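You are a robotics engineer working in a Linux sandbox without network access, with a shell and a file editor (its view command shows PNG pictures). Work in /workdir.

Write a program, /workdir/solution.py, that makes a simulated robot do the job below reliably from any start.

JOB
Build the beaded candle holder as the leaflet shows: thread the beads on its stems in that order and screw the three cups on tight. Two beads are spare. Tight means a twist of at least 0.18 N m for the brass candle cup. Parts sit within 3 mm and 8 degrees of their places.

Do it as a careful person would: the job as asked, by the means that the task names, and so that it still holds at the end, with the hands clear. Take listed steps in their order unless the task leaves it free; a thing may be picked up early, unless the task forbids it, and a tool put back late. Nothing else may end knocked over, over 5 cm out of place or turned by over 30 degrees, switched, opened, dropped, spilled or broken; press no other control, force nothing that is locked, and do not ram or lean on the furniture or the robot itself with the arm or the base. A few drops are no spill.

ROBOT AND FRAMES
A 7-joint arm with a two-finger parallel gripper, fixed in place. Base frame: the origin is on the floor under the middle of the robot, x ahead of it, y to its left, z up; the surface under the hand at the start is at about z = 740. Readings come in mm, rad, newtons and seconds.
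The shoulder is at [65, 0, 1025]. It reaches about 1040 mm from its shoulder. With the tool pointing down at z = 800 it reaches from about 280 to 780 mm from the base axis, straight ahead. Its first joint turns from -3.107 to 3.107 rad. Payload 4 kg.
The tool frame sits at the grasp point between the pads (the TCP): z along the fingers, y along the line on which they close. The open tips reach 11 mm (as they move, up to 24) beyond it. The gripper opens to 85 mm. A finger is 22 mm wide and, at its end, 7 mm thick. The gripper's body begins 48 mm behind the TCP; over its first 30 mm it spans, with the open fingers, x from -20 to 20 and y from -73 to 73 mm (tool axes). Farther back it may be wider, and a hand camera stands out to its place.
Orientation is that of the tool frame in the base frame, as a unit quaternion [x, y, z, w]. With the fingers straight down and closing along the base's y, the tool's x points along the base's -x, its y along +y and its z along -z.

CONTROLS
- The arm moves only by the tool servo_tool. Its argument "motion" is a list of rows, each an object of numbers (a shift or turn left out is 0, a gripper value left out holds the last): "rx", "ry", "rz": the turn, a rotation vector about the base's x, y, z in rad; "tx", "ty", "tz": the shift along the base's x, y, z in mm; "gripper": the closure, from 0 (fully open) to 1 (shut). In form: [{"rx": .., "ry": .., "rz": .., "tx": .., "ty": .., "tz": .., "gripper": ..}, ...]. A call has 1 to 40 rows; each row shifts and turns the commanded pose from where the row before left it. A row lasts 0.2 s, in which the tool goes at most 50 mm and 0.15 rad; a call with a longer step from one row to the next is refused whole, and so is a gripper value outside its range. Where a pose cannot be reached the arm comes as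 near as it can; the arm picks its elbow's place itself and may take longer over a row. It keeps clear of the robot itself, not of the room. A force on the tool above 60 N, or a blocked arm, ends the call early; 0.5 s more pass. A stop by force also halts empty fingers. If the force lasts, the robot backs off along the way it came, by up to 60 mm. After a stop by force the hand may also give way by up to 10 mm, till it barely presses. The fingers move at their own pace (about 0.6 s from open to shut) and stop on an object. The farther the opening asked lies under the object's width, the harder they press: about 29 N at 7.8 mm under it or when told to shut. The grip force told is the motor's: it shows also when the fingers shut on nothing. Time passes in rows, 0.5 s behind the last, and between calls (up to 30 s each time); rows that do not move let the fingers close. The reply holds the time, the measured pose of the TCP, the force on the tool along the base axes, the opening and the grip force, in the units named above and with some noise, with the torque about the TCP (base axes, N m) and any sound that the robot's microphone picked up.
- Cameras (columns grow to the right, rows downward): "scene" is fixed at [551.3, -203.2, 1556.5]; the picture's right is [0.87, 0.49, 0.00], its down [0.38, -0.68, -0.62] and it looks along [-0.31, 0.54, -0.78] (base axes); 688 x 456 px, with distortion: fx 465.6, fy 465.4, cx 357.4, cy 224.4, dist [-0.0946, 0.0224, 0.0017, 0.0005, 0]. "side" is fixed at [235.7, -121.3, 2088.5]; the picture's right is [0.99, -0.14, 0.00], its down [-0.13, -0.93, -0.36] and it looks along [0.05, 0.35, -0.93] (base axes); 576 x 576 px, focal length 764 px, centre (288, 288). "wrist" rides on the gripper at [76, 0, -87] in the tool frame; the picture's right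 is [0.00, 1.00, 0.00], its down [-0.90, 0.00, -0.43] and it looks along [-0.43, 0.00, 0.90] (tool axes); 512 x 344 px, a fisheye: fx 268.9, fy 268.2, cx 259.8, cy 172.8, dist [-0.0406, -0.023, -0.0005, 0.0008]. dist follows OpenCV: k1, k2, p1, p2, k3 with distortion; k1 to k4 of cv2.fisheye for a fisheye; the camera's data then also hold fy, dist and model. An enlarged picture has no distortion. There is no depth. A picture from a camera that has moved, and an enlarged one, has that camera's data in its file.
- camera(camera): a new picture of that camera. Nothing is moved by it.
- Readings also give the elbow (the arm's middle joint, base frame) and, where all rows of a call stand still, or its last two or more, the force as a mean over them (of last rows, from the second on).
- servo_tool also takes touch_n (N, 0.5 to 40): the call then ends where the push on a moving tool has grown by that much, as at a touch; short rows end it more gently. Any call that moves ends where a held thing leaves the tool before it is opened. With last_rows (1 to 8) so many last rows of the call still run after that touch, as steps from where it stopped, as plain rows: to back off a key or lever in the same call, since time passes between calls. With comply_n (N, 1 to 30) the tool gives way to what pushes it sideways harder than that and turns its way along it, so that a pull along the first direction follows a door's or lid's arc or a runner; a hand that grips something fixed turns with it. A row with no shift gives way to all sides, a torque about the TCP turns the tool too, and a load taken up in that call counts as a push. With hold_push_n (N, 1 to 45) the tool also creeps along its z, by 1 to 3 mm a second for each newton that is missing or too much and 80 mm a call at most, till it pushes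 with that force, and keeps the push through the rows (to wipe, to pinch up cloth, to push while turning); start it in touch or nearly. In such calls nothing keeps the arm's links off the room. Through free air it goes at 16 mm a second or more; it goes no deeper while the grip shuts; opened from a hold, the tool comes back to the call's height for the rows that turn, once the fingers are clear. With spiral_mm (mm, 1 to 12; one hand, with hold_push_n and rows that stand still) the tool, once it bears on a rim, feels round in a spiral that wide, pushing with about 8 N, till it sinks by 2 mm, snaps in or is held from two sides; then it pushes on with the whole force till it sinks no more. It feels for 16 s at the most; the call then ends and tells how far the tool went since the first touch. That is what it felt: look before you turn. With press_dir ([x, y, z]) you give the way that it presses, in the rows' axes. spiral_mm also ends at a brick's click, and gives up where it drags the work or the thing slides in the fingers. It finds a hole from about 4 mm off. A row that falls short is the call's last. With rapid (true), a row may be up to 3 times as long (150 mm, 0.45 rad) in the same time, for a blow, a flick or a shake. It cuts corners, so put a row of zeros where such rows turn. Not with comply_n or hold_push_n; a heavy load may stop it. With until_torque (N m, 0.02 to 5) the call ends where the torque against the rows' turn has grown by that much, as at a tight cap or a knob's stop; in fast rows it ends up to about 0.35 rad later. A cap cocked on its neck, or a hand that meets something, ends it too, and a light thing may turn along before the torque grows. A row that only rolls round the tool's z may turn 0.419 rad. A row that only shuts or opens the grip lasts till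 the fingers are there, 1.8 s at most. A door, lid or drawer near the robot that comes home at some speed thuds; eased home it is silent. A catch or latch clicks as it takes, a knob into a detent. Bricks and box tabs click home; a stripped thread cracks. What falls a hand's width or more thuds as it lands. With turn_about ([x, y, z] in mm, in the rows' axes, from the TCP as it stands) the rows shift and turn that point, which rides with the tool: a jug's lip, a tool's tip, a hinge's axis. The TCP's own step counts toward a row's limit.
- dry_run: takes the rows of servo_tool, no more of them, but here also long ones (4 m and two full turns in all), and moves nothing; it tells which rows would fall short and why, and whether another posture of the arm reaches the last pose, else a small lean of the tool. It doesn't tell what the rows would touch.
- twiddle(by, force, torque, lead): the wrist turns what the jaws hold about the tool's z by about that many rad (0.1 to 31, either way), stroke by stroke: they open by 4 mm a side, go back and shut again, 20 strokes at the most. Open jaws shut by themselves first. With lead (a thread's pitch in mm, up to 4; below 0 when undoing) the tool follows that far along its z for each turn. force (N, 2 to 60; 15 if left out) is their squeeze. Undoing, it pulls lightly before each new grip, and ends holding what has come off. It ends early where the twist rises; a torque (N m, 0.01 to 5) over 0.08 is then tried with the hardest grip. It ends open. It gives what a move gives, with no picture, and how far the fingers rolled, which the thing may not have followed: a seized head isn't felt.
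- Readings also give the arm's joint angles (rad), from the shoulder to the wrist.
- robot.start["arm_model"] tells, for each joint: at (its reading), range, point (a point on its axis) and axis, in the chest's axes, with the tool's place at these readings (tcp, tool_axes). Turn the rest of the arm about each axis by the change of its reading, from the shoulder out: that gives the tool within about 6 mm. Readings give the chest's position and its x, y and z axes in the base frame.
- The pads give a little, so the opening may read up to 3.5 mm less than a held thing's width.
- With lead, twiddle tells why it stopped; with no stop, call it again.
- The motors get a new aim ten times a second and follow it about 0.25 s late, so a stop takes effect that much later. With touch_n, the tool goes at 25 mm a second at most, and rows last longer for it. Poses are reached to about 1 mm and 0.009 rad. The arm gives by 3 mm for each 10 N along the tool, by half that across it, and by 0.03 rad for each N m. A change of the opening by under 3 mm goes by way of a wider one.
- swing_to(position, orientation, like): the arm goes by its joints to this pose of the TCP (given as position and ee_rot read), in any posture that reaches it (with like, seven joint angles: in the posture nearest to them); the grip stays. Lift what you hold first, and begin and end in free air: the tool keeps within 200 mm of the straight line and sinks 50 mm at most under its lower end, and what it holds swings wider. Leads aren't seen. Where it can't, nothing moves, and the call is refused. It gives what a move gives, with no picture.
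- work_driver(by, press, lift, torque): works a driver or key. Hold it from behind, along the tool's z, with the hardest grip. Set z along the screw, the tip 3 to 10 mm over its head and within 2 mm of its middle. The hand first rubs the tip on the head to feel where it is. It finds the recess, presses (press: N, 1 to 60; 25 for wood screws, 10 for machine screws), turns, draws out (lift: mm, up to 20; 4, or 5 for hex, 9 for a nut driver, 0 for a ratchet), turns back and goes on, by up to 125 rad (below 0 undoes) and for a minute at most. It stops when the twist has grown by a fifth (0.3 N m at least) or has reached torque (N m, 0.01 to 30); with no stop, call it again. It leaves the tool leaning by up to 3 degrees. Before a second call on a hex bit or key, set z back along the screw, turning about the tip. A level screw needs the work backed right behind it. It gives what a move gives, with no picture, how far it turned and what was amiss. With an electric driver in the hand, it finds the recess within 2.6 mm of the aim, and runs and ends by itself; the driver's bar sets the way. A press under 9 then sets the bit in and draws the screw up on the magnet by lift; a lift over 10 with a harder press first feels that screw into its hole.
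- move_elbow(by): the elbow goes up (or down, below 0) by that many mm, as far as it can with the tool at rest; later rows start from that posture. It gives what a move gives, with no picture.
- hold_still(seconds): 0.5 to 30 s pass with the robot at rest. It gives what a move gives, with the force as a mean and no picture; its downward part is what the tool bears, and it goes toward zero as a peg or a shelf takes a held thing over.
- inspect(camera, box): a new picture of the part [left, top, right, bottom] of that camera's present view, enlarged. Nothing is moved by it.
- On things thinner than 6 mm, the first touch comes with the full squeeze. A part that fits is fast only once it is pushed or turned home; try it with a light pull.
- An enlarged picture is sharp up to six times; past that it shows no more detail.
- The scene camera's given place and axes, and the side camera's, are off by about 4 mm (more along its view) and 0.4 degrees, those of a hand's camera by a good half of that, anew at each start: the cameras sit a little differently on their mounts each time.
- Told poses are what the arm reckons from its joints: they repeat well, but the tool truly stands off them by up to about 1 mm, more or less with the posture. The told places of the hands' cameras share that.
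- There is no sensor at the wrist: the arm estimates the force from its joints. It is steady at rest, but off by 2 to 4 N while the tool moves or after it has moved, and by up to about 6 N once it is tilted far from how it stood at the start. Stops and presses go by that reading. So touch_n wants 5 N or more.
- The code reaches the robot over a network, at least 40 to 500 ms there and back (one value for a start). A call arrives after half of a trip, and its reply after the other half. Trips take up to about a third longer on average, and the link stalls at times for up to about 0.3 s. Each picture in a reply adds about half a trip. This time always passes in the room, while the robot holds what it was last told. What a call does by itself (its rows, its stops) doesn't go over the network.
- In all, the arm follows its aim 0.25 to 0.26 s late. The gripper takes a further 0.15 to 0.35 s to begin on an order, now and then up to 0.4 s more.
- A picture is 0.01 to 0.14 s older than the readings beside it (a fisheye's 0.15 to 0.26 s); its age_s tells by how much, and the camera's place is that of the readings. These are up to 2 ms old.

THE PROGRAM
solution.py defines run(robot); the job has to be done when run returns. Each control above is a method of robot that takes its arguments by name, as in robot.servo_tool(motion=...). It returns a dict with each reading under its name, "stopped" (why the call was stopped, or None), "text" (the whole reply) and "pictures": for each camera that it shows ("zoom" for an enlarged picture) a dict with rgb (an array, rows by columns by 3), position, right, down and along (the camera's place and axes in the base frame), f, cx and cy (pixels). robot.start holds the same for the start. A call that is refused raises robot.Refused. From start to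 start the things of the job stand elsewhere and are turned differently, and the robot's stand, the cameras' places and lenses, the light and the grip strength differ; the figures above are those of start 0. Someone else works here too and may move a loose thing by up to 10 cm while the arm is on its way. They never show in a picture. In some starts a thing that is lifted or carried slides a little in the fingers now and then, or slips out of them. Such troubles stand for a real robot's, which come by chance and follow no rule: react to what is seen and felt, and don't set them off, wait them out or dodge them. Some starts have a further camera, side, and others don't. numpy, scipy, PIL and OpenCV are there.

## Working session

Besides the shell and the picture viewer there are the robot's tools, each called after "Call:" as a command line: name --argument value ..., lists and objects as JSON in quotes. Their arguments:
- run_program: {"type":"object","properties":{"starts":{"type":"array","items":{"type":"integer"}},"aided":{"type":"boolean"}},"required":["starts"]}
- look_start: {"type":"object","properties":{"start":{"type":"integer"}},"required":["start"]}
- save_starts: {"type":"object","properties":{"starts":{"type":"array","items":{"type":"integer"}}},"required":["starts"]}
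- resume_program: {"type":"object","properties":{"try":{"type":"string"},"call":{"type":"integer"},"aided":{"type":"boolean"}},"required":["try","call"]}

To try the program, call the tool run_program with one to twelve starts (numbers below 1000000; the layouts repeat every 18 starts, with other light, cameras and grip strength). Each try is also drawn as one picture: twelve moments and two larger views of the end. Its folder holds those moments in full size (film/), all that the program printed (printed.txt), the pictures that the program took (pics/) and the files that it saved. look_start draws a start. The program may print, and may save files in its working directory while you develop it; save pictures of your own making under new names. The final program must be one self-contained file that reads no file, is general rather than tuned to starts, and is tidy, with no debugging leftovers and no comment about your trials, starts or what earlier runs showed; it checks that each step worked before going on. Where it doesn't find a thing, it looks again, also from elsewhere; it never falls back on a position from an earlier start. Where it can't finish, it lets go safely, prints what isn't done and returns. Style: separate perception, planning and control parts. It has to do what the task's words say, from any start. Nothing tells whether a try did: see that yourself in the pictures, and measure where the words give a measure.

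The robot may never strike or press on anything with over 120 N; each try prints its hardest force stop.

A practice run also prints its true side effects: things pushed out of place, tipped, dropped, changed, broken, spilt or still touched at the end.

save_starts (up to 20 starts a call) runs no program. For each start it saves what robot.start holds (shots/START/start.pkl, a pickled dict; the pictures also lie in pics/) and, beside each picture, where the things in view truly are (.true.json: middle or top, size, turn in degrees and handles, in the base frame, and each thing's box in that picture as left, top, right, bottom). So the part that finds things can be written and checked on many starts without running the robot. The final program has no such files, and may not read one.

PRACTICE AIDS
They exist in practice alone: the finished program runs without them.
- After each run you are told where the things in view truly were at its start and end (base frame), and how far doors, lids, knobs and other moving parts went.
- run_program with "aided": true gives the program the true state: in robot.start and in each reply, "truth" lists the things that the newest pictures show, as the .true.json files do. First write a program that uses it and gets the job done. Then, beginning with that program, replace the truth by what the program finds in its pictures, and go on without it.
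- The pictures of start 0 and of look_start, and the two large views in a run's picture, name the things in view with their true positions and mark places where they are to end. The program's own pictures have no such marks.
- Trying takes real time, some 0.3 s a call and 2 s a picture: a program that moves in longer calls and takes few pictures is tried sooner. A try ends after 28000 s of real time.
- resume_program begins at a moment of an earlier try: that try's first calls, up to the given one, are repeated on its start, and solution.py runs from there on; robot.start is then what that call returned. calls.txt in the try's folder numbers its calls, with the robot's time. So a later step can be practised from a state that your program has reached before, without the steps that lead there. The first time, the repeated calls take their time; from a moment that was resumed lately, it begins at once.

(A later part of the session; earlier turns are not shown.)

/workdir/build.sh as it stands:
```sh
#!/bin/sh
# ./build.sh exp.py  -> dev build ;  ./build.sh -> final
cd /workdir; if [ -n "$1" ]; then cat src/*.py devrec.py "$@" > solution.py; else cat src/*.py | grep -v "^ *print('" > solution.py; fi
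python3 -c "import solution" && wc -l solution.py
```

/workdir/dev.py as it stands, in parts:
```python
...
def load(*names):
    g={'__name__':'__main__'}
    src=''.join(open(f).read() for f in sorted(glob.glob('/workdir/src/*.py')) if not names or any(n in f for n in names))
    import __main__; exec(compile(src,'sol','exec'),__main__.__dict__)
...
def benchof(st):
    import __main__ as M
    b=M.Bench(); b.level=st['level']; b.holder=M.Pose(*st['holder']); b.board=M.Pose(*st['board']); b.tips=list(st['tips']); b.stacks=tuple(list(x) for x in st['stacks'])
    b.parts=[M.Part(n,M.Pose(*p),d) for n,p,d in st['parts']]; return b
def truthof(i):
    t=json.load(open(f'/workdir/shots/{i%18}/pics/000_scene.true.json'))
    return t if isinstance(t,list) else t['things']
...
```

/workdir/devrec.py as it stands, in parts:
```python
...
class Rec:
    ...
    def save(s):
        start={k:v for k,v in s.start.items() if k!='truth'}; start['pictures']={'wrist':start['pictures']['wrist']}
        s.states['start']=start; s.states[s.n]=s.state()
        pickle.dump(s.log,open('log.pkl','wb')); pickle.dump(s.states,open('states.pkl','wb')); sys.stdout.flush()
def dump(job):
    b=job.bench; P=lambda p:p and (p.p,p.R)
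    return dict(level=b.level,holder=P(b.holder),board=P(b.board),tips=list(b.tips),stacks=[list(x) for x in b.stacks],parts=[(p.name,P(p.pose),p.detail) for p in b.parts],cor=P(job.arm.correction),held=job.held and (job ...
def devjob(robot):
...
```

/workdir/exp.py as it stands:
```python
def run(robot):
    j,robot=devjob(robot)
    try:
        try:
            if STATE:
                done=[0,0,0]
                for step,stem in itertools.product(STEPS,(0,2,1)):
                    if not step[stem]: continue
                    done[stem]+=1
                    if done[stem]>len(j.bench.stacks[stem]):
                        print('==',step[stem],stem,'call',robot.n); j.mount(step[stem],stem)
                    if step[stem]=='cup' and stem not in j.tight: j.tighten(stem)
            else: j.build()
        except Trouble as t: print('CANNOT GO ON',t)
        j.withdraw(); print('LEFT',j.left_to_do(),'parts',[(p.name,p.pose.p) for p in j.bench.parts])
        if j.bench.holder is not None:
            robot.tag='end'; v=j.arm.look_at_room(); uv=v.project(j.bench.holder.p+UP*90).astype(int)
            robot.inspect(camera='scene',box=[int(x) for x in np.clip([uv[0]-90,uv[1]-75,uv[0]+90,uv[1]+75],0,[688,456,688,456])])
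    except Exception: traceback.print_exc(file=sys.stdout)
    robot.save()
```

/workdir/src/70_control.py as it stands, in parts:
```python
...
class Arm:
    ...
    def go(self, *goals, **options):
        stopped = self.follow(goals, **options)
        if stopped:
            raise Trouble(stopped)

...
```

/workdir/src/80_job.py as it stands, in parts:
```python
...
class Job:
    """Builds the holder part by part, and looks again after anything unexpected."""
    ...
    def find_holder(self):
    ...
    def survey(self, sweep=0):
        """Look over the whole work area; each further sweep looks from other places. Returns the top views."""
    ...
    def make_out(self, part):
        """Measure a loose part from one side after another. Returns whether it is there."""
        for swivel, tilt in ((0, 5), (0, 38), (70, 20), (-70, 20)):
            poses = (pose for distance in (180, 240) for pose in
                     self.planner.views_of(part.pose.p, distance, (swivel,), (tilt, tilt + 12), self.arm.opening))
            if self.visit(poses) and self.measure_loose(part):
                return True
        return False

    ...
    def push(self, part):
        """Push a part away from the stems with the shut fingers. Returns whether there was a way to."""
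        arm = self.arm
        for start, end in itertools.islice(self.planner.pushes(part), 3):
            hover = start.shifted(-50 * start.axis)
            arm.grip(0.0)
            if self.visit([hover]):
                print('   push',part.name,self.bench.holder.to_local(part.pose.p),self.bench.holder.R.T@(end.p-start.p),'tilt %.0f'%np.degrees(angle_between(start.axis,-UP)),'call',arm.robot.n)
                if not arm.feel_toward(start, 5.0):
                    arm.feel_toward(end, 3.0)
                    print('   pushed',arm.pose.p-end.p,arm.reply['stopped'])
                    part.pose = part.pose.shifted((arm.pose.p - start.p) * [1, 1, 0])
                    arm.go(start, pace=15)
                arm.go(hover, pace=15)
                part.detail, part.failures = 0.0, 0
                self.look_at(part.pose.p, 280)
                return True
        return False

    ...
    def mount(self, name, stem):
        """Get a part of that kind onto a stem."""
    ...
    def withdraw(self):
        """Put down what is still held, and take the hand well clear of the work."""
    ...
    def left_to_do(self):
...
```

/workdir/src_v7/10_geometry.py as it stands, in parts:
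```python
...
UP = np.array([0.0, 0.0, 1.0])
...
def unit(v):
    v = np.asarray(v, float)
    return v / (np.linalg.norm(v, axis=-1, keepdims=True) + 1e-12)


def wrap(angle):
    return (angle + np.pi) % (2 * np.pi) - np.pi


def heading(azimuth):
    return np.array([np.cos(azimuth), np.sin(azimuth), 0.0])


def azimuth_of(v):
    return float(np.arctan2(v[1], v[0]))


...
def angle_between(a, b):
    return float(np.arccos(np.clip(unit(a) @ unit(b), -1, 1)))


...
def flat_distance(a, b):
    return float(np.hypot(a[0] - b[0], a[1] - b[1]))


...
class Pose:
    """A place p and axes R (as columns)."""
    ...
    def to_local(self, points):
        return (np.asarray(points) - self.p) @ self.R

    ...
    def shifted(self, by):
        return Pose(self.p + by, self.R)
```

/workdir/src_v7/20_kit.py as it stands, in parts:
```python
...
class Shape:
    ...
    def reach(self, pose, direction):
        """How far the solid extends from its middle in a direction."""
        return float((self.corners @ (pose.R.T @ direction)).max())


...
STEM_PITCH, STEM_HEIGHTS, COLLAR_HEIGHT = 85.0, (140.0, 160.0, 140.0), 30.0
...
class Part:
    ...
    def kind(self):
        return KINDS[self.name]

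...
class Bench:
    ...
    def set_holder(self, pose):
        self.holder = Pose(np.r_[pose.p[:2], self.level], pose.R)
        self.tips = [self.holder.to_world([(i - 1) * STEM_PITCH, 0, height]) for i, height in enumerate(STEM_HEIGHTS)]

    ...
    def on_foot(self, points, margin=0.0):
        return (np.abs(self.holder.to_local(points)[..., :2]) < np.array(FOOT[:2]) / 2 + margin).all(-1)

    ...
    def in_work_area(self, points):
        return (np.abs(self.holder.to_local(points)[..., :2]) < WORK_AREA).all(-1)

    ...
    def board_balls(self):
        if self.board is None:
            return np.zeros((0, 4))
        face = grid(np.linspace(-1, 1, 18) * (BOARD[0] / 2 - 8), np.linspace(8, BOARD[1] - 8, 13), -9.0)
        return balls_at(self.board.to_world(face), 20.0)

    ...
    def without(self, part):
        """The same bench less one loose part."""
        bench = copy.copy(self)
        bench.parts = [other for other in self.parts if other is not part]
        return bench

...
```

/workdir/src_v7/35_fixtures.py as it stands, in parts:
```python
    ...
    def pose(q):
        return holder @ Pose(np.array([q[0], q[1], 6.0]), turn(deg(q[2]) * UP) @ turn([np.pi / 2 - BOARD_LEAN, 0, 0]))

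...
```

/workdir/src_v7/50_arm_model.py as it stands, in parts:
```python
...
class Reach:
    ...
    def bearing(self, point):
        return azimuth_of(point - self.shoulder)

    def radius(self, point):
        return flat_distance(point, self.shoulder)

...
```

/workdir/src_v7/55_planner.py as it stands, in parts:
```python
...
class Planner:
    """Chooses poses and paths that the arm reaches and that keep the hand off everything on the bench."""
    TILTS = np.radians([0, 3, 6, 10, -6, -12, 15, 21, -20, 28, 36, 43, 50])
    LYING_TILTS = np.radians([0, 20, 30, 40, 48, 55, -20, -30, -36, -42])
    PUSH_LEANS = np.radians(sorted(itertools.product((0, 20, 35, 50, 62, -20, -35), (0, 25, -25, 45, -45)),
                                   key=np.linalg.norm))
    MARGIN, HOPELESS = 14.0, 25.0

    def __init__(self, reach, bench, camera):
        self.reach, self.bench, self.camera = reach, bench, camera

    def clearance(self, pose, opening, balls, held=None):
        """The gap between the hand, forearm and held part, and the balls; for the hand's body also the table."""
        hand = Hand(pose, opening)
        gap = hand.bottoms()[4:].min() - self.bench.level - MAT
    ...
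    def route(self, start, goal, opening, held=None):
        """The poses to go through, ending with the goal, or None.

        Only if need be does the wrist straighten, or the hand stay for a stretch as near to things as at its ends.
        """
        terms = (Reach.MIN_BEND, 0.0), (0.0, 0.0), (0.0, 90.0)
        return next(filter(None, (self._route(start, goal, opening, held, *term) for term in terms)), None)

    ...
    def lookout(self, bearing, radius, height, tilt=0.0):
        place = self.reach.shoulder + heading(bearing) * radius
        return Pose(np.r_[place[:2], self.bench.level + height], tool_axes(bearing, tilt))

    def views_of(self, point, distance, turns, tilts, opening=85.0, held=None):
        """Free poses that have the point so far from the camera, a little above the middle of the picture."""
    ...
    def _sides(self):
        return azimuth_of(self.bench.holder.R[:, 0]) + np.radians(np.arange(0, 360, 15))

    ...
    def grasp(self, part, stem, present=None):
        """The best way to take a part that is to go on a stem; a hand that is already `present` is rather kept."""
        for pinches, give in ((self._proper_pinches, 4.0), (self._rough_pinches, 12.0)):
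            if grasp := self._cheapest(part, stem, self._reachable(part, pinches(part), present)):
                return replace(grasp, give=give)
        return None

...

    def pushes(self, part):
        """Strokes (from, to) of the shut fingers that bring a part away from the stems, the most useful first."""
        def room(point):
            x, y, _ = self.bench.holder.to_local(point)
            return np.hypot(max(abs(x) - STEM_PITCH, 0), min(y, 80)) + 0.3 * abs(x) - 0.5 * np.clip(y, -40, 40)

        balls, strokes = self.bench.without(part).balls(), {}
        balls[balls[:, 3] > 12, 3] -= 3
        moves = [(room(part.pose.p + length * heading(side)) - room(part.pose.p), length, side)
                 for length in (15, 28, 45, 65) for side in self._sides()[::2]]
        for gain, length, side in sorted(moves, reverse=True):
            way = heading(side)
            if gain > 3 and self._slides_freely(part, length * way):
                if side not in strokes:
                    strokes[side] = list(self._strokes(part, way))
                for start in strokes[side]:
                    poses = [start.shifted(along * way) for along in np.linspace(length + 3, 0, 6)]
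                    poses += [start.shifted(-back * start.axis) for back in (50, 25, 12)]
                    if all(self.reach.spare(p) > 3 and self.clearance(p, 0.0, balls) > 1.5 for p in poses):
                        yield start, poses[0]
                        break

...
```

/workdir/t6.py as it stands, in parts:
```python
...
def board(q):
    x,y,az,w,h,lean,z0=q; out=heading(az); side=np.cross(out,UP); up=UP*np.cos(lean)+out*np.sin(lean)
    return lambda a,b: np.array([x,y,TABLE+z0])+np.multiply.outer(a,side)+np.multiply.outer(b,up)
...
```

```bash
cd /workdir; cat > t_moved.py <<'E'
from dev import *
load()
L=pickle.load(open('layouts.pkl','rb'))
class R: pass
ks=[k for k in sorted(L) if k%2==int(sys.argv[1])]
bad=[];n=0
for k in ks:
    start,st,d=L[k]; r=R(); r.start=start; j=Job(r); b=benchof(st); j.bench=j.planner.bench=b; P=j.planner; RC=P.reach
    T=[(x['name'].split()[0],np.array(x['centre'])) for x in truthof(k)]
    real=[p for p in b.parts if p.name in('cup','green','pink') and RC.radius(p.pose.p)<830 or any(nm==p.name and flat_distance(c,p.pose.p)<20 for nm,c in T)]
    b.parts=real
    for p in real:
        if p.name in('green','pink'): continue
        home=p.pose
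        for a in range(8):
            q=home.p+100*heading(a*np.pi/4+k)
            q[2]=740+p.kind.shape.height/2
            if b.on_foot(q,p.kind.shape.radius+8) or any(o is not p and flat_distance(o.pose.p,q)<o.kind.shape.radius+p.kind.shape.radius+8 for o in real): continue
            bl=b.board.to_local(q)
            if abs(bl[0])<225 and bl[2]<p.kind.ball+8: continue
            if b.holder.to_local(q)[1]<-270 or RC.radius(q)<270: continue
            p.pose=Pose(q); n+=1
            g=P.grasp(p,1)
            if g is None or g.cost>20 or not b.in_work_area(q+0):
                bad.append((k,p.name,q))
                print(k,p.name,'rad %.0f'%RC.radius(q),'loc',b.holder.to_local(q)[:2].round(),'board',bl.round(),'grasp',g and round(g.cost),'area',b.in_work_area(q),flush=True)
        p.pose=home
print(n,len(bad)); pickle.dump(bad,open(f'bad{sys.argv[1]}.pkl','wb'))
E
export OMP_NUM_THREADS=1; (timeout 550 python3 t_moved.py 0 > m0.txt &  timeout 550 python3 t_moved.py 1 > m1.txt; wait); cat m0.txt m1.txt | cut -c1-130 | head -120
```

```text
4 white rad 836 loc [-326.   95.] board [-457.  -22.   36.] grasp None area True
4 white rad 894 loc [-399.  119.] board [-528.   -7.   11.] grasp None area True
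4 white rad 906 loc [-467.   85.] board [-599.  -22.   36.] grasp None area True
4 white rad 866 loc [-491.   12.] board [-628.  -57.   97.] grasp None area True
4 red rad 862 loc [368. 190.] board [242.   7.   4.] grasp None area True
6 white rad 689 loc [135. 179.] board [234.  17. -32.] grasp None area True
8 white rad 832 loc [234. 249.] board [370.  -7.  10.] grasp None area True
8 white rad 878 loc [374. 269.] board [512.  -6.   9.] grasp None area True
8 white rad 880 loc [300. 288.] board [441.   8. -16.] grasp None area True
10 white rad 866 loc [-429.   73.] board [-439.  -47.   79.] grasp None area True
10 white rad 851 loc [-473.   10.] board [-485.  -77.  132.] grasp None area True
14 orange rad 768 loc [168. 240.] board [226.  13. -12.] grasp None area True
16 white rad 470 loc [  8. -66.] board [-114. -122.  210.] grasp None area True
800 13
3 blue rad 973 loc [-325.  191.] board [-398.   30.  -42.] grasp None area True
3 blue rad 1013 loc [-399.  172.] board [-474.   24.  -31.] grasp None area True
3 blue rad 1000 loc [-438.  106.] board [-518.   -7.   23.] grasp None area True
3 teal rad 766 loc [306. 255.] board [236.  32. -52.] grasp None area True
5 white rad 864 loc [-380.  194.] board [-312.  -28.   47.] grasp None area True
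5 white rad 859 loc [-440.  146.] board [-359.  -58.   99.] grasp None area True
5 orange rad 778 loc [183. 244.] board [228.  61. -94.] grasp None area True
7 blue rad 849 loc [313. 203.] board [247.  32. -45.] grasp 20 area True
11 orange rad 950 loc [-343.  316.] board [-443.   83. -133.] grasp 8 area False
15 red rad 930 loc [-336.  298.] board [-285.   51.  -72.] grasp None area False
17 white rad 876 loc [-527.   39.] board [-523. -124.  213.] grasp None area True
17 white rad 877 loc [-574.  -21.] board [-559. -158.  271.] grasp None area True
817 12
```

```bash
cd /workdir; cp -r src src_v8; python3 - <<'E'
p='src/55_planner.py'; s=open(p).read()
old=s[s.index("    def pushes(self, part):"):s.index("        for gain, length, side in sorted(moves")]
new='''    def _room(self, point):
        """How well a place suits the hand: off the stems, off the leaflet's board and in easy reach."""
        x, y, _ = self.bench.holder.to_local(point)
        board = np.linalg.norm(self.bench.board_balls()[:, :3] - point, axis=1).min()
        return (np.hypot(max(abs(x) - STEM_PITCH, 0), min(y, 80)) + 0.3 * abs(x) - 0.5 * np.clip(y, -40, 40)
                - 4 * max(0.0, 80 - board) - 4 * max(0.0, self.reach.radius(point) - self.EASY_REACH))

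    def pushes(self, part):
        """Strokes (from, to) of the shut fingers that bring a part to where it can be taken, the best first."""
        balls, strokes = self.bench.without(part).balls(), {}
        balls[balls[:, 3] > 12, 3] -= 3
        moves = [(self._room(part.pose.p + length * heading(side)) - self._room(part.pose.p), length, side)
                 for length in (15, 28, 45, 65) for side in self._sides()[::2]]
'''
s=s.replace(old,new).replace("    MARGIN, HOPELESS = 14.0, 25.0","    MARGIN, HOPELESS, EASY_REACH = 14.0, 25.0, 770.0")
open(p,'w').write(s)
p='src/80_job.py'; s=open(p).read()
s=s.replace('"""Push a part away from the stems with the shut fingers. Returns whether there was a way to."""','"""Push a part to a handier place with the shut fingers. Returns whether there was a way to."""')
open(p,'w').write(s)
E
cat > t_bad.py <<'E'
from dev import *
load()
L=pickle.load(open('layouts.pkl','rb'))
class R: pass
bad=pickle.load(open('bad0.pkl','rb'))+pickle.load(open('bad1.pkl','rb'))+[(5,'white',np.array([192.5,833,745])),(5,'white',np.array([183,846,745.]))]
for k,name,q in bad[int(sys.argv[1])::2]:
    start,st,d=L[k]; r=R(); r.start=start; j=Job(r); b=benchof(st); j.bench=j.planner.bench=b; P=j.planner; RC=P.reach
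    if RC.radius(q)>960: continue
    T=[(x['name'].split()[0],np.array(x['centre'])) for x in truthof(k)]
    b.parts=[p for p in b.parts if p.name in('cup','green','pink') and RC.radius(p.pose.p)<830 or any(nm==p.name and flat_distance(c,p.pose.p)<20 for nm,c in T)]
    p=min((p for p in b.parts if p.name==name),key=lambda p:abs(flat_distance(p.pose.p,q)-100)); p.pose=Pose(q)
    out=[]
    for it in range(5):
        views=[(sw,t) for sw,t in getattr(Job,'CLOSE_STANCES',((0, 5), (0, 38), (70, 20), (-70, 20))) if any(True for dd in (180,240) for _ in P.views_of(p.pose.p,dd,(sw,),(t,t+12),46))]
        g=P.grasp(p,1)
        if g: out.append('grasp %.0f'%g.cost); break
        pu=next(P.pushes(p),None)
        if pu is None: out.append(f'NO PUSH views {len(views)}'); break
        s,e=pu; mv=e.p-s.p
        way=P.route(P.lookout(RC.bearing(q),520,250),s.shifted(-50*s.axis),0.0)
        out.append('v%d push %.0f at %.0f tilt %.0f%s'%(len(views),np.linalg.norm(mv),np.degrees(wrap(azimuth_of(mv)-RC.bearing(q))),np.degrees(angle_between(s.axis,-UP)),'' if way else ' NOWAY'))
        p.pose=p.pose.shifted(mv-3*unit(mv))
    print(k,name,'rad %.0f'%RC.radius(q),b.holder.to_local(q)[:2].round(),out,flush=True)
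E
export OMP_NUM_THREADS=1; (timeout 550 python3 t_bad.py 0 > m0.txt 2>&1 &  timeout 550 python3 t_bad.py 1 > m1.txt 2>&1; wait); cat m0.txt m1.txt
```

```text
4 white rad 836 [-326.   95.] ['v2 push 68 at 150 tilt 32', 'grasp 2']
4 white rad 906 [-467.   85.] ['v1 push 68 at 172 tilt 50', 'v2 push 68 at 172 tilt 32', 'grasp 2']
4 red rad 862 [368. 190.] ['v0 push 68 at -161 tilt 32', 'grasp 2']
8 white rad 832 [234. 249.] ['v2 push 68 at -174 tilt 32', 'grasp 2']
8 white rad 880 [300. 288.] ['v1 push 68 at -170 tilt 42', 'grasp 3']
10 white rad 851 [-473.   10.] ['v1 push 68 at 164 tilt 32', 'grasp 2']
16 white rad 470 [  8. -66.] ['v3 push 48 at 110 tilt 32', 'grasp 2']
3 teal rad 766 [306. 255.] ['v2 push 68 at -93 tilt 63', 'grasp 2']
5 white rad 859 [-440.  146.] ['v0 push 68 at 172 tilt 32', 'grasp 3']
7 blue rad 849 [313. 203.] ['grasp 20']
15 red rad 930 [-336.  298.] ['v0 push 68 at 153 tilt 62', 'grasp 7']
17 white rad 877 [-574.  -21.] ['v1 push 68 at 155 tilt 35', 'grasp 3']
5 white rad 855 [-421.  155.] ['v0 push 68 at 173 tilt 32', 'grasp 3']
4 white rad 894 [-399.  119.] ['v1 push 68 at 177 tilt 42', 'grasp 5']
4 white rad 866 [-491.   12.] ['v0 push 68 at 168 tilt 35', 'grasp 3']
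6 white rad 689 [135. 179.] ['v3 push 68 at -31 tilt 50', 'grasp 10']
8 white rad 878 [374. 269.] ['v1 push 68 at -165 tilt 42', 'grasp 3']
10 white rad 866 [-429.   73.] ['v0 push 68 at 169 tilt 35', 'grasp 3']
14 orange rad 768 [168. 240.] ['v2 push 68 at 178 tilt 54', 'grasp 1']
5 white rad 864 [-380.  194.] ['v0 push 68 at 177 tilt 35', 'grasp 3']
5 orange rad 778 [183. 244.] ['v1 push 68 at -113 tilt 42', 'grasp 3']
11 orange rad 950 [-343.  316.] ['grasp 8']
17 white rad 876 [-527.   39.] ['v1 push 68 at 160 tilt 42', 'grasp 3']
5 white rad 844 [-405.  153.] ['v2 push 68 at 174 tilt 32', 'grasp 2']
```

```bash
cd /workdir; cat > t_v.py <<'E'
from dev import *
load()
start=pickle.load(open('shots/5/start.pkl','rb'))
class R: pass
r=R(); r.start=start; j=Job(r); b=j.bench
x=unit(np.array([428-308,378-498,0.])); b.set_holder(Pose(np.array([368,438,740.]),np.column_stack([x,np.cross(UP,x),UP])))
P=j.planner; RC=P.reach; bear=RC.bearing(np.array([183,846,745.]))
for rad in (240,270,300,800,830,850,870,890,910,930,950):
    p=RC.shoulder+heading(bear)*rad; p[2]=745
    print(rad,*[(d,[t for t in range(-15,66,3) if any(True for _ in P.views_of(p,d,(0,),(t,),46))]) for d in (180,240,280)])
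E
python3 t_v.py
```

```text
240 (180, [-15, -12, -9, -6]) (240, [-15, -12, -9, -6, -3, 0]) (280, [-15, -12, -9, -6, -3, 0])
270 (180, [-15, -12, -9, -6, -3]) (240, [-15, -12, -9, -6, -3, 0, 3]) (280, [-15, -12, -9, -6, -3, 0, 3])
300 (180, [-15, -12, -9, -6, -3, 0, 3]) (240, [-15, -12, -9, -6, -3, 0, 3, 6]) (280, [-15, -12, -9, -6, -3, 0, 3, 6])
800 (180, [12, 15, 18, 21, 24, 27, 30, 48, 51, 54, 57]) (240, [15, 18, 21, 24, 27, 30, 33, 48, 51, 54, 57, 60, 63]) (280, [15, 18, 21, 24, 27, 30, 33, 48, 51, 54, 57, 60, 63])
830 (180, [15, 18, 21, 24, 27, 30, 33, 51, 54, 57]) (240, [18, 21, 24, 27, 30, 33, 51, 54, 57, 60, 63]) (280, [18, 21, 24, 27, 30, 33, 36, 51, 54, 57, 60, 63])
850 (180, [18, 21, 24, 27, 30, 33, 51, 54, 57]) (240, [21, 24, 27, 30, 33, 36, 51, 54, 57, 60, 63]) (280, [21, 24, 27, 30, 33, 36, 51, 54, 57, 60, 63])
870 (180, [21, 24, 27, 30, 33, 36, 54, 57]) (240, [21, 24, 27, 30, 33, 36, 54, 57, 60, 63]) (280, [24, 27, 30, 33, 36, 54, 57, 60, 63])
890 (180, [24, 27, 30, 33, 36, 54, 57]) (240, [24, 27, 30, 33, 36, 39, 54, 57, 60, 63]) (280, [24, 27, 30, 33, 36, 39, 54, 57, 60, 63])
910 (180, [27, 30, 33, 36, 39, 57]) (240, [27, 30, 33, 36, 39, 54, 57, 60, 63]) (280, [27, 30, 33, 36, 39, 54, 57, 60, 63])
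930 (180, [30, 33, 36, 39, 57]) (240, [30, 33, 36, 39, 57, 60, 63]) (280, [30, 33, 36, 39, 42, 57, 60, 63])
950 (180, [33, 36, 39, 42]) (240, [33, 36, 39, 42, 57, 60, 63]) (280, [33, 36, 39, 42, 57, 60, 63])
```

```bash
cd /workdir; python3 - <<'E'
p='src/80_job.py'; s=open(p).read()
old='''            poses = (pose for distance in (180, 240) for pose in
                     self.planner.views_of(part.pose.p, distance, (swivel,), (tilt, tilt + 12), self.arm.opening))
'''
new='''            tilts = tilt, tilt + 12, tilt + 26, tilt - 14
            poses = (pose for distance in (180, 240) for pose in
                     self.planner.views_of(part.pose.p, distance, (swivel,), tilts, self.arm.opening))
'''
assert old in s; open(p,'w').write(s.replace(old,new))
E
cat > exp5.py <<'E'
def run(robot):
    j,robot=devjob(robot)
    try:
        try:
            j.bench.stacks=(["orange","white"],["black"],["orange","white"])
            j.arm.go(j.arm.pose.shifted(UP*100+np.array([0,-150,0])))
            j.find_holder(); j.survey()
            print('== white call',robot.n); j.mount('white',1)
        except Trouble as t: print('CANNOT GO ON',t)
        j.withdraw(); print('LEFT',j.left_to_do())
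    except Exception: traceback.print_exc(file=sys.stdout)
    robot.save()
E
./build.sh exp5.py
```

```text
2398 solution.py
```

Call:
resume_program --try "057_start131" --call 163

```text
start 131: the program crashed; ended at 270 s after 0 calls; force stops 0; side effects: none; picture: runs/058_start131/film.png
truly, at the start (base frame, mm): orange bicone bead middle [622.0, 393.0, 751.0], turned 11.0 degrees; white disc bead middle [187.0, 756.0, 745.0], turned -29.0 degrees; blue round bead middle [290.0, 372.0, 751.0], turned -147.0 degrees; teal wheel bead middle [175.0, 565.0, 753.0], turned -159.0 degrees; red barrel bead middle [372.0, 145.0, 754.0], turned 155.0 degrees; black drum bead middle [50.0, 454.0, 750.0], turned -151.0 degrees; white disc bead middle [511.0, 247.0, 750.0], turned -55.0 degrees; red barrel bead middle [23.0, 531.0, 751.0], turned 124.0 degrees; teal wheel bead middle [726.0, 300.0, 748.0], turned -104.0 degrees; orange bicone bead middle [-5.0, 644.0, 751.0], turned -4.0 degrees; blue round bead middle [105.0, 629.0, 756.0], turned 81.0 degrees; orange bicone bead middle [666.0, 104.0, 751.0], turned 13.0 degrees; white disc bead middle [489.0, 69.0, 748.0], turned -59.0 degrees; blue round bead middle [517.0, 399.0, 751.0], turned -49.0 degrees; teal wheel bead middle [629.0, 291.0, 748.0], turned 55.0 degrees; red barrel bead middle [327.0, 182.0, 754.0], turned 174.0 degrees
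truly, at the end (base frame, mm): orange bicone bead middle [622.0, 393.0, 751.0], turned 11.0 degrees; white disc bead middle [183.0, 846.0, 745.0], turned -8.0 degrees; blue round bead middle [290.0, 372.0, 751.0], turned -147.0 degrees; teal wheel bead middle [175.0, 565.0, 753.0], turned -159.0 degrees; red barrel bead middle [372.0, 145.0, 754.0], turned 155.0 degrees; black drum bead middle [368.0, 438.0, 780.0], turned 131.0 degrees; white disc bead middle [308.0, 499.0, 798.0], turned -35.0 degrees; red barrel bead middle [23.0, 531.0, 751.0], turned 124.0 degrees; teal wheel bead middle [726.0, 300.0, 748.0], turned -104.0 degrees; orange bicone bead middle [428.0, 378.0, 781.0], turned -54.0 degrees; blue round bead middle [105.0, 629.0, 756.0], turned 81.0 degrees; orange bicone bead middle [308.0, 498.0, 781.0], turned 39.0 degrees; white disc bead middle [428.0, 378.0, 798.0], turned -33.0 degrees; blue round bead middle [517.0, 399.0, 751.0], turned -49.0 degrees; teal wheel bead middle [629.0, 291.0, 748.0], turned 55.0 degrees; red barrel bead middle [327.0, 182.0, 754.0], turned 174.0 degrees
Traceback (most recent call last):
  File "solution.py", line 2388, in run
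    j,robot=devjob(robot)
            ~~~~~~^^^^^^^
  File "solution.py", line 2379, in devjob
    j=Job(robot); robot.state=lambda:dump(j)
  File "solution.py", line 1781, in __init__
    self.arm, self.bench = Arm(robot), Bench()
                           ~~~^^^^^^^
  File "solution.py", line 1585, in __init__
    self.lens = robot.start["pictures"]["wrist"]
                ~~~~~~~~~~~~~~~~~~~~~~~^^^^^^^^^
KeyError: 'wrist'
```

```bash
cd /workdir; sed -i 's/^    j,robot=devjob(robot)/    robot.start["pictures"]=robot.camera(camera="wrist")["pictures"]\n    j,robot=devjob(robot)/' exp5.py; ./build.sh exp5.py
```

```text
2399 solution.py
```

Call:
resume_program --try "057_start131" --call 163

```text
start 131: the program ran to its end; ended at 404 s after 85 calls; force stops 0; side effects: none; picture: runs/059_start131/film.png
truly, at the start (base frame, mm): orange bicone bead middle [622.0, 393.0, 751.0], turned 11.0 degrees; white disc bead middle [187.0, 756.0, 745.0], turned -29.0 degrees; blue round bead middle [290.0, 372.0, 751.0], turned -147.0 degrees; teal wheel bead middle [175.0, 565.0, 753.0], turned -159.0 degrees; red barrel bead middle [372.0, 145.0, 754.0], turned 155.0 degrees; black drum bead middle [50.0, 454.0, 750.0], turned -151.0 degrees; white disc bead middle [511.0, 247.0, 750.0], turned -55.0 degrees; red barrel bead middle [23.0, 531.0, 751.0], turned 124.0 degrees; teal wheel bead middle [726.0, 300.0, 748.0], turned -104.0 degrees; orange bicone bead middle [-5.0, 644.0, 751.0], turned -4.0 degrees; blue round bead middle [105.0, 629.0, 756.0], turned 81.0 degrees; orange bicone bead middle [666.0, 104.0, 751.0], turned 13.0 degrees; white disc bead middle [489.0, 69.0, 748.0], turned -59.0 degrees; blue round bead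 middle [517.0, 399.0, 751.0], turned -49.0 degrees; teal wheel bead middle [629.0, 291.0, 748.0], turned 55.0 degrees; red barrel bead middle [327.0, 182.0, 754.0], turned 174.0 degrees
truly, at the end (base frame, mm): orange bicone bead middle [622.0, 393.0, 751.0], turned 11.0 degrees; white disc bead middle [368.0, 438.0, 795.0], turned -30.0 degrees; blue round bead middle [290.0, 372.0, 751.0], turned -147.0 degrees; teal wheel bead middle [175.0, 565.0, 753.0], turned -159.0 degrees; red barrel bead middle [372.0, 145.0, 754.0], turned 155.0 degrees; black drum bead middle [368.0, 438.0, 780.0], turned 131.0 degrees; white disc bead middle [308.0, 499.0, 798.0], turned -35.0 degrees; red barrel bead middle [23.0, 531.0, 751.0], turned 124.0 degrees; teal wheel bead middle [726.0, 300.0, 748.0], turned -104.0 degrees; orange bicone bead middle [428.0, 378.0, 781.0], turned -54.0 degrees; blue round bead middle [105.0, 629.0, 756.0], turned 81.0 degrees; orange bicone bead middle [308.0, 498.0, 781.0], turned 39.0 degrees; white disc bead middle [428.0, 378.0, 798.0], turned -33.0 degrees; blue round bead middle [517.0, 399.0, 751.0], turned -49.0 degrees; teal wheel bead middle [629.0, 291.0, 748.0], turned 55.0 degrees; red barrel bead middle [327.0, 182.0, 754.0], turned 174.0 degrees
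```

```bash
cd /workdir; cut -c1-200 runs/059_start131/log.txt | tail -40
```

```text
sight 1 -70 0 0 [ 2.52 -0.07  0.00] 0.64
sight 1 -75 28 0 [0.00 0.00 0.00] 0.00
sight 1 0 0 80 [-1.71  0.66 -0.00] 0.77
sight 1 0 0 -80 [ 0.62 -0.29  0.00] 0.77
sight 1 70 0 0 [-0.71 -1.48  0.00] 0.58
sight 1 75 28 0 [0.00 0.00 0.00] 0.00
sight 1 40 10 80 [-1.32 -1.32  0.00] 0.61
sight 1 40 10 -80 [-5.92  3.03 -0.00] 0.63
   agreeing [ 0.94  0.75  0.87  1.92  1.62  0.89 24.67] [0.97 0.64 1.24]
sight 1 -40 10 80 [ 6.34 -3.55 -0.00] 0.61
   agreeing [ 0.97  0.83  2.00  2.08  2.85  1.42 24.12 23.07] [1.36 0.76 0.80]
   agreeing [ 1.12  0.42  1.53  0.10  1.91  1.39 23.65] [1.50 0.72 1.37]
sight 1 -40 10 -80 [ 1.24 -0.32 -0.00] 0.73
   agreeing [ 0.69  1.21  1.84  1.13  2.65  1.66 25.06 23.13  1.87] [1.47 0.76 1.08]
   agreeing [ 0.89  0.68  1.47  0.52  1.78  1.65 23.72  1.24] [1.50 0.68 1.42]
   agreeing [0.55 1.66 0.38 0.37 0.98 1.13 0.97] [1.27 0.56 1.74]
cal [1.27 0.56 1.74] [ 0.01  0.10 -0.03] [367.26 438.35 899.94]
sight 1 0 0 0 [-0.55 -0.19 -0.00] 0.73
sight 1 -50 0 0 [0.34 0.22 0.00] 0.62
sight 0 0 0 0 [-0.29 -0.13  0.00] 0.73
sight 0 -50 0 0 [ 0.61 -0.01  0.00] 0.64
sight 2 0 0 0 [-0.25  0.31 -0.00] 0.73
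sight 2 -50 0 0 [ 0.56  0.20 -0.00] 0.59
stems [  0.07   0.07 146.67] 0.08 [1, 0, 2]
survey [('blue', np.float64(0.9)), ('blue', np.float64(1.0)), ('blue', np.float64(1.2)), ('cup', np.float64(0.4)), ('cup', np.float64(1.0)), ('cup', np.float64(1.4)), ('green', np.float64(0.8)), ('ora
== white call 55
   loose white [182.81 844.83 746.92] tilt 0 sup 0.77 hole 0.76 share 1.00 height 1.9 floor 740
   push white [-417.94  157.81    5.00] [ 34.00 -58.89   0.00] tilt 32 call 59
   pushed [-0.77  0.65  1.31] None
   loose white [167.97 786.00 747.13] tilt 1 sup 0.77 hole 0.70 share 1.00 height 1.9 floor 740
   grasp cost 3.3 tilt 21 swivel -7
   grip 29.4 44.9 [ 0.52  0.21 -0.13]
   held [-5.27 -0.04 20.78] [ 0.37  0.01 -0.93] moved 1.3 0deg sup 0.77 hole 0.90 share 0.92
   held [-5.08 -0.41 20.37] [ 0.36  0.00 -0.93] moved 0.6 1deg sup 0.80 hole 0.82 share 0.92
   tip [-0.57 -0.17  0.00] sup 0.62 share 1.00 tilt 21 depth 52
   held [-5.10 -0.15 20.57] [ 0.35  0.00 -0.94] moved 0.3 0deg sup 0.73 hole 0.55 share 0.92
   inserted depth 52.1 of 52.0 [0.84 0.16] lean 0.2 [-1.9, 0.3, -2.5]
   stack white [0.69 0.23 2.81] along 1.8 sup 0.71 hole 0.47
  settled white 1 2.809072343223785 t 401.5
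LEFT ['the left stem lacks: blue, teal, red, cup', 'the middle stem lacks: red, teal, orange, blue, cup', 'the right stem lacks: blue, teal, red, cup']
```

```bash
cd /workdir; python3 - <<'E'
s=open('exp5.py').read()
s=s.replace("            print('== white call'","""            part=max((p for p in j.bench.parts if p.name=='white' and p.is_sure),key=lambda p:p.pose.p[1]); j.make_out(part)
            j.planner._room=lambda q:-abs(j.arm.reach.radius(q)-905)
            j.push(part); del j.planner._room
            print('== white call'""")
open('exp6.py','w').write(s)
E
./build.sh exp6.py
```

```text
2402 solution.py
```

Call:
resume_program --try "057_start131" --call 163

```text
start 131: the program ran to its end; ended at 418 s after 93 calls; force stops 0; side effects: none; picture: runs/060_start131/film.png
truly, at the start (base frame, mm): orange bicone bead middle [622.0, 393.0, 751.0], turned 11.0 degrees; white disc bead middle [187.0, 756.0, 745.0], turned -29.0 degrees; blue round bead middle [290.0, 372.0, 751.0], turned -147.0 degrees; teal wheel bead middle [175.0, 565.0, 753.0], turned -159.0 degrees; red barrel bead middle [372.0, 145.0, 754.0], turned 155.0 degrees; black drum bead middle [50.0, 454.0, 750.0], turned -151.0 degrees; white disc bead middle [511.0, 247.0, 750.0], turned -55.0 degrees; red barrel bead middle [23.0, 531.0, 751.0], turned 124.0 degrees; teal wheel bead middle [726.0, 300.0, 748.0], turned -104.0 degrees; orange bicone bead middle [-5.0, 644.0, 751.0], turned -4.0 degrees; blue round bead middle [105.0, 629.0, 756.0], turned 81.0 degrees; orange bicone bead middle [666.0, 104.0, 751.0], turned 13.0 degrees; white disc bead middle [489.0, 69.0, 748.0], turned -59.0 degrees; blue round bead middle [517.0, 399.0,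 751.0], turned -49.0 degrees; teal wheel bead middle [629.0, 291.0, 748.0], turned 55.0 degrees; red barrel bead middle [327.0, 182.0, 754.0], turned 174.0 degrees
truly, at the end (base frame, mm): orange bicone bead middle [622.0, 393.0, 751.0], turned 11.0 degrees; white disc bead middle [368.0, 439.0, 795.0], turned -37.0 degrees; blue round bead middle [290.0, 372.0, 751.0], turned -147.0 degrees; teal wheel bead middle [175.0, 565.0, 753.0], turned -159.0 degrees; red barrel bead middle [372.0, 145.0, 754.0], turned 155.0 degrees; black drum bead middle [368.0, 438.0, 780.0], turned 131.0 degrees; white disc bead middle [308.0, 499.0, 798.0], turned -34.0 degrees; red barrel bead middle [23.0, 531.0, 751.0], turned 124.0 degrees; teal wheel bead middle [726.0, 300.0, 748.0], turned -104.0 degrees; orange bicone bead middle [428.0, 378.0, 781.0], turned -54.0 degrees; blue round bead middle [105.0, 629.0, 756.0], turned 81.0 degrees; orange bicone bead middle [308.0, 498.0, 781.0], turned 39.0 degrees; white disc bead middle [428.0, 378.0, 798.0], turned -33.0 degrees; blue round bead middle [517.0, 399.0, 751.0], turned -49.0 degrees; teal wheel bead middle [629.0, 291.0, 748.0], turned 55.0 degrees; red barrel bead middle [327.0, 182.0, 754.0], turned 174.0 degrees
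```

```bash
cd /workdir; cut -c1-200 runs/060_start131/log.txt | tail -28
```

```text
cal [1.18 0.45 1.65] [0.01 0.08 0.11] [367.13 438.54 899.93]
sight 1 0 0 0 [-0.26 -0.28 -0.00] 0.67
sight 1 -50 0 0 [0.80 0.03 0.00] 0.61
sight 0 0 0 0 [-0.10  0.06  0.00] 0.71
sight 0 -50 0 0 [-0.36  0.04  0.00] 0.77
sight 2 0 0 0 [0.13 0.05 0.00] 0.73
sight 2 -50 0 0 [ 0.82  0.12 -0.00] 0.63
stems [  0.17   0.00 146.67] 0.18 [1, 0, 2]
survey [('blue', np.float64(0.9)), ('blue', np.float64(1.0)), ('blue', np.float64(1.2)), ('cup', np.float64(0.4)), ('cup', np.float64(1.0)), ('cup', np.float64(1.4)), ('green', np.float64(0.8)), ('ora
   loose white [182.39 845.23 747.50] tilt 0 sup 0.76 hole 0.76 share 1.00 height 2.4 floor 740
   push white [-418.20  158.55    5.00] [ 0.00 68.00  0.00] tilt 32 call 57
   [59 servo_tool t=361.8] stopped in row 14: the force on the tool changed by as much as was asked; the commanded pose now lies on the row's line, as far along as the tool got | None | [188.8, 840.7,
   pushed [-23.88 -25.11   1.21] stopped in row 14: the force on the tool changed by as much as was asked; the commanded pose now lies on the row's line, as far along as the tool got
== white call 63
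   loose white [199.55 862.25 746.73] tilt 0 sup 0.77 hole 0.76 share 1.00 height 1.7 floor 740
   push white [-417.92  182.60    5.00] [ 34.00 -58.89   0.00] tilt 35 call 67
   pushed [-1.89 -0.85 -0.69] None
   loose white [183.25 798.94 747.54] tilt 1 sup 0.77 hole 0.69 share 1.00 height 2.4 floor 740
   grasp cost 3.3 tilt 21 swivel -6
   grip 29.1 44.6 [ 0.23 -0.18 -0.23]
   held [-4.54 -0.06 20.74] [ 0.36 -0.00 -0.93] moved 1.5 0deg sup 0.77 hole 0.89 share 0.90
   held [-4.22 -0.10 20.23] [ 0.35 -0.01 -0.94] moved 0.6 0deg sup 0.78 hole 0.82 share 0.89
   tip [-0.37 -0.19  0.00] sup 0.64 share 1.00 tilt 21 depth 52
   held [-4.52  0.12 19.99] [ 0.35 -0.01 -0.94] moved 0.4 0deg sup 0.72 hole 0.57 share 0.89
   inserted depth 51.7 of 52.0 [-0.23 -0.03] lean 0.1 [1.9, -0.1, -0.8]
   stack white [0.15 0.89 2.14] along 2.5 sup 0.67 hole 0.20
  settled white 1 2.1379028072051263 t 416.0
LEFT ['the left stem lacks: blue, teal, red, cup', 'the middle stem lacks: red, teal, orange, blue, cup', 'the right stem lacks: blue, teal, red, cup']
```

```bash
cd /workdir; ./build.sh; cp solution.py final_v4.py; diff final_v3.py final_v4.py; awk 'length>120' solution.py | wc -l; grep -n "print(" solution.py
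```

```text
2322 solution.py
1217c1217
<     MARGIN, HOPELESS = 14.0, 25.0
---
>     MARGIN, HOPELESS, EASY_REACH = 14.0, 25.0, 770.0
1438,1442c1438,1443
<     def pushes(self, part):
<         """Strokes (from, to) of the shut fingers that bring a part away from the stems, the most useful first."""
<         def room(point):
<             x, y, _ = self.bench.holder.to_local(point)
<             return np.hypot(max(abs(x) - STEM_PITCH, 0), min(y, 80)) + 0.3 * abs(x) - 0.5 * np.clip(y, -40, 40)
---
>     def _room(self, point):
>         """How well a place suits the hand: off the stems, off the leaflet's board and in easy reach."""
>         x, y, _ = self.bench.holder.to_local(point)
>         board = np.linalg.norm(self.bench.board_balls()[:, :3] - point, axis=1).min()
>         return (np.hypot(max(abs(x) - STEM_PITCH, 0), min(y, 80)) + 0.3 * abs(x) - 0.5 * np.clip(y, -40, 40)
>                 - 4 * max(0.0, 80 - board) - 4 * max(0.0, self.reach.radius(point) - self.EASY_REACH))
1443a1445,1446
>     def pushes(self, part):
>         """Strokes (from, to) of the shut fingers that bring a part to where it can be taken, the best first."""
1446c1449
<         moves = [(room(part.pose.p + length * heading(side)) - room(part.pose.p), length, side)
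---
>         moves = [(self._room(part.pose.p + length * heading(side)) - self._room(part.pose.p), length, side)
1930a1934
>             tilts = tilt, tilt + 12, tilt + 26, tilt - 14
1932c1936
<                      self.planner.views_of(part.pose.p, distance, (swivel,), (tilt, tilt + 12), self.arm.opening))
---
>                      self.planner.views_of(part.pose.p, distance, (swivel,), tilts, self.arm.opening))
1950c1954
<         """Push a part away from the stems with the shut fingers. Returns whether there was a way to."""
---
>         """Push a part to a handier place with the shut fingers. Returns whether there was a way to."""
0
2242:                print(f"Looking again: {trouble}.")
2275:                    print(f"The {STEM_NAMES[stem]} cup is tightened to {twist:.2f} N m.")
2319:        print(f"Cannot go on: {trouble}.")
2322:    print(f"Not done: {'; '.join(left)}." if left else "The candle holder is built and its cups are tight.")
```

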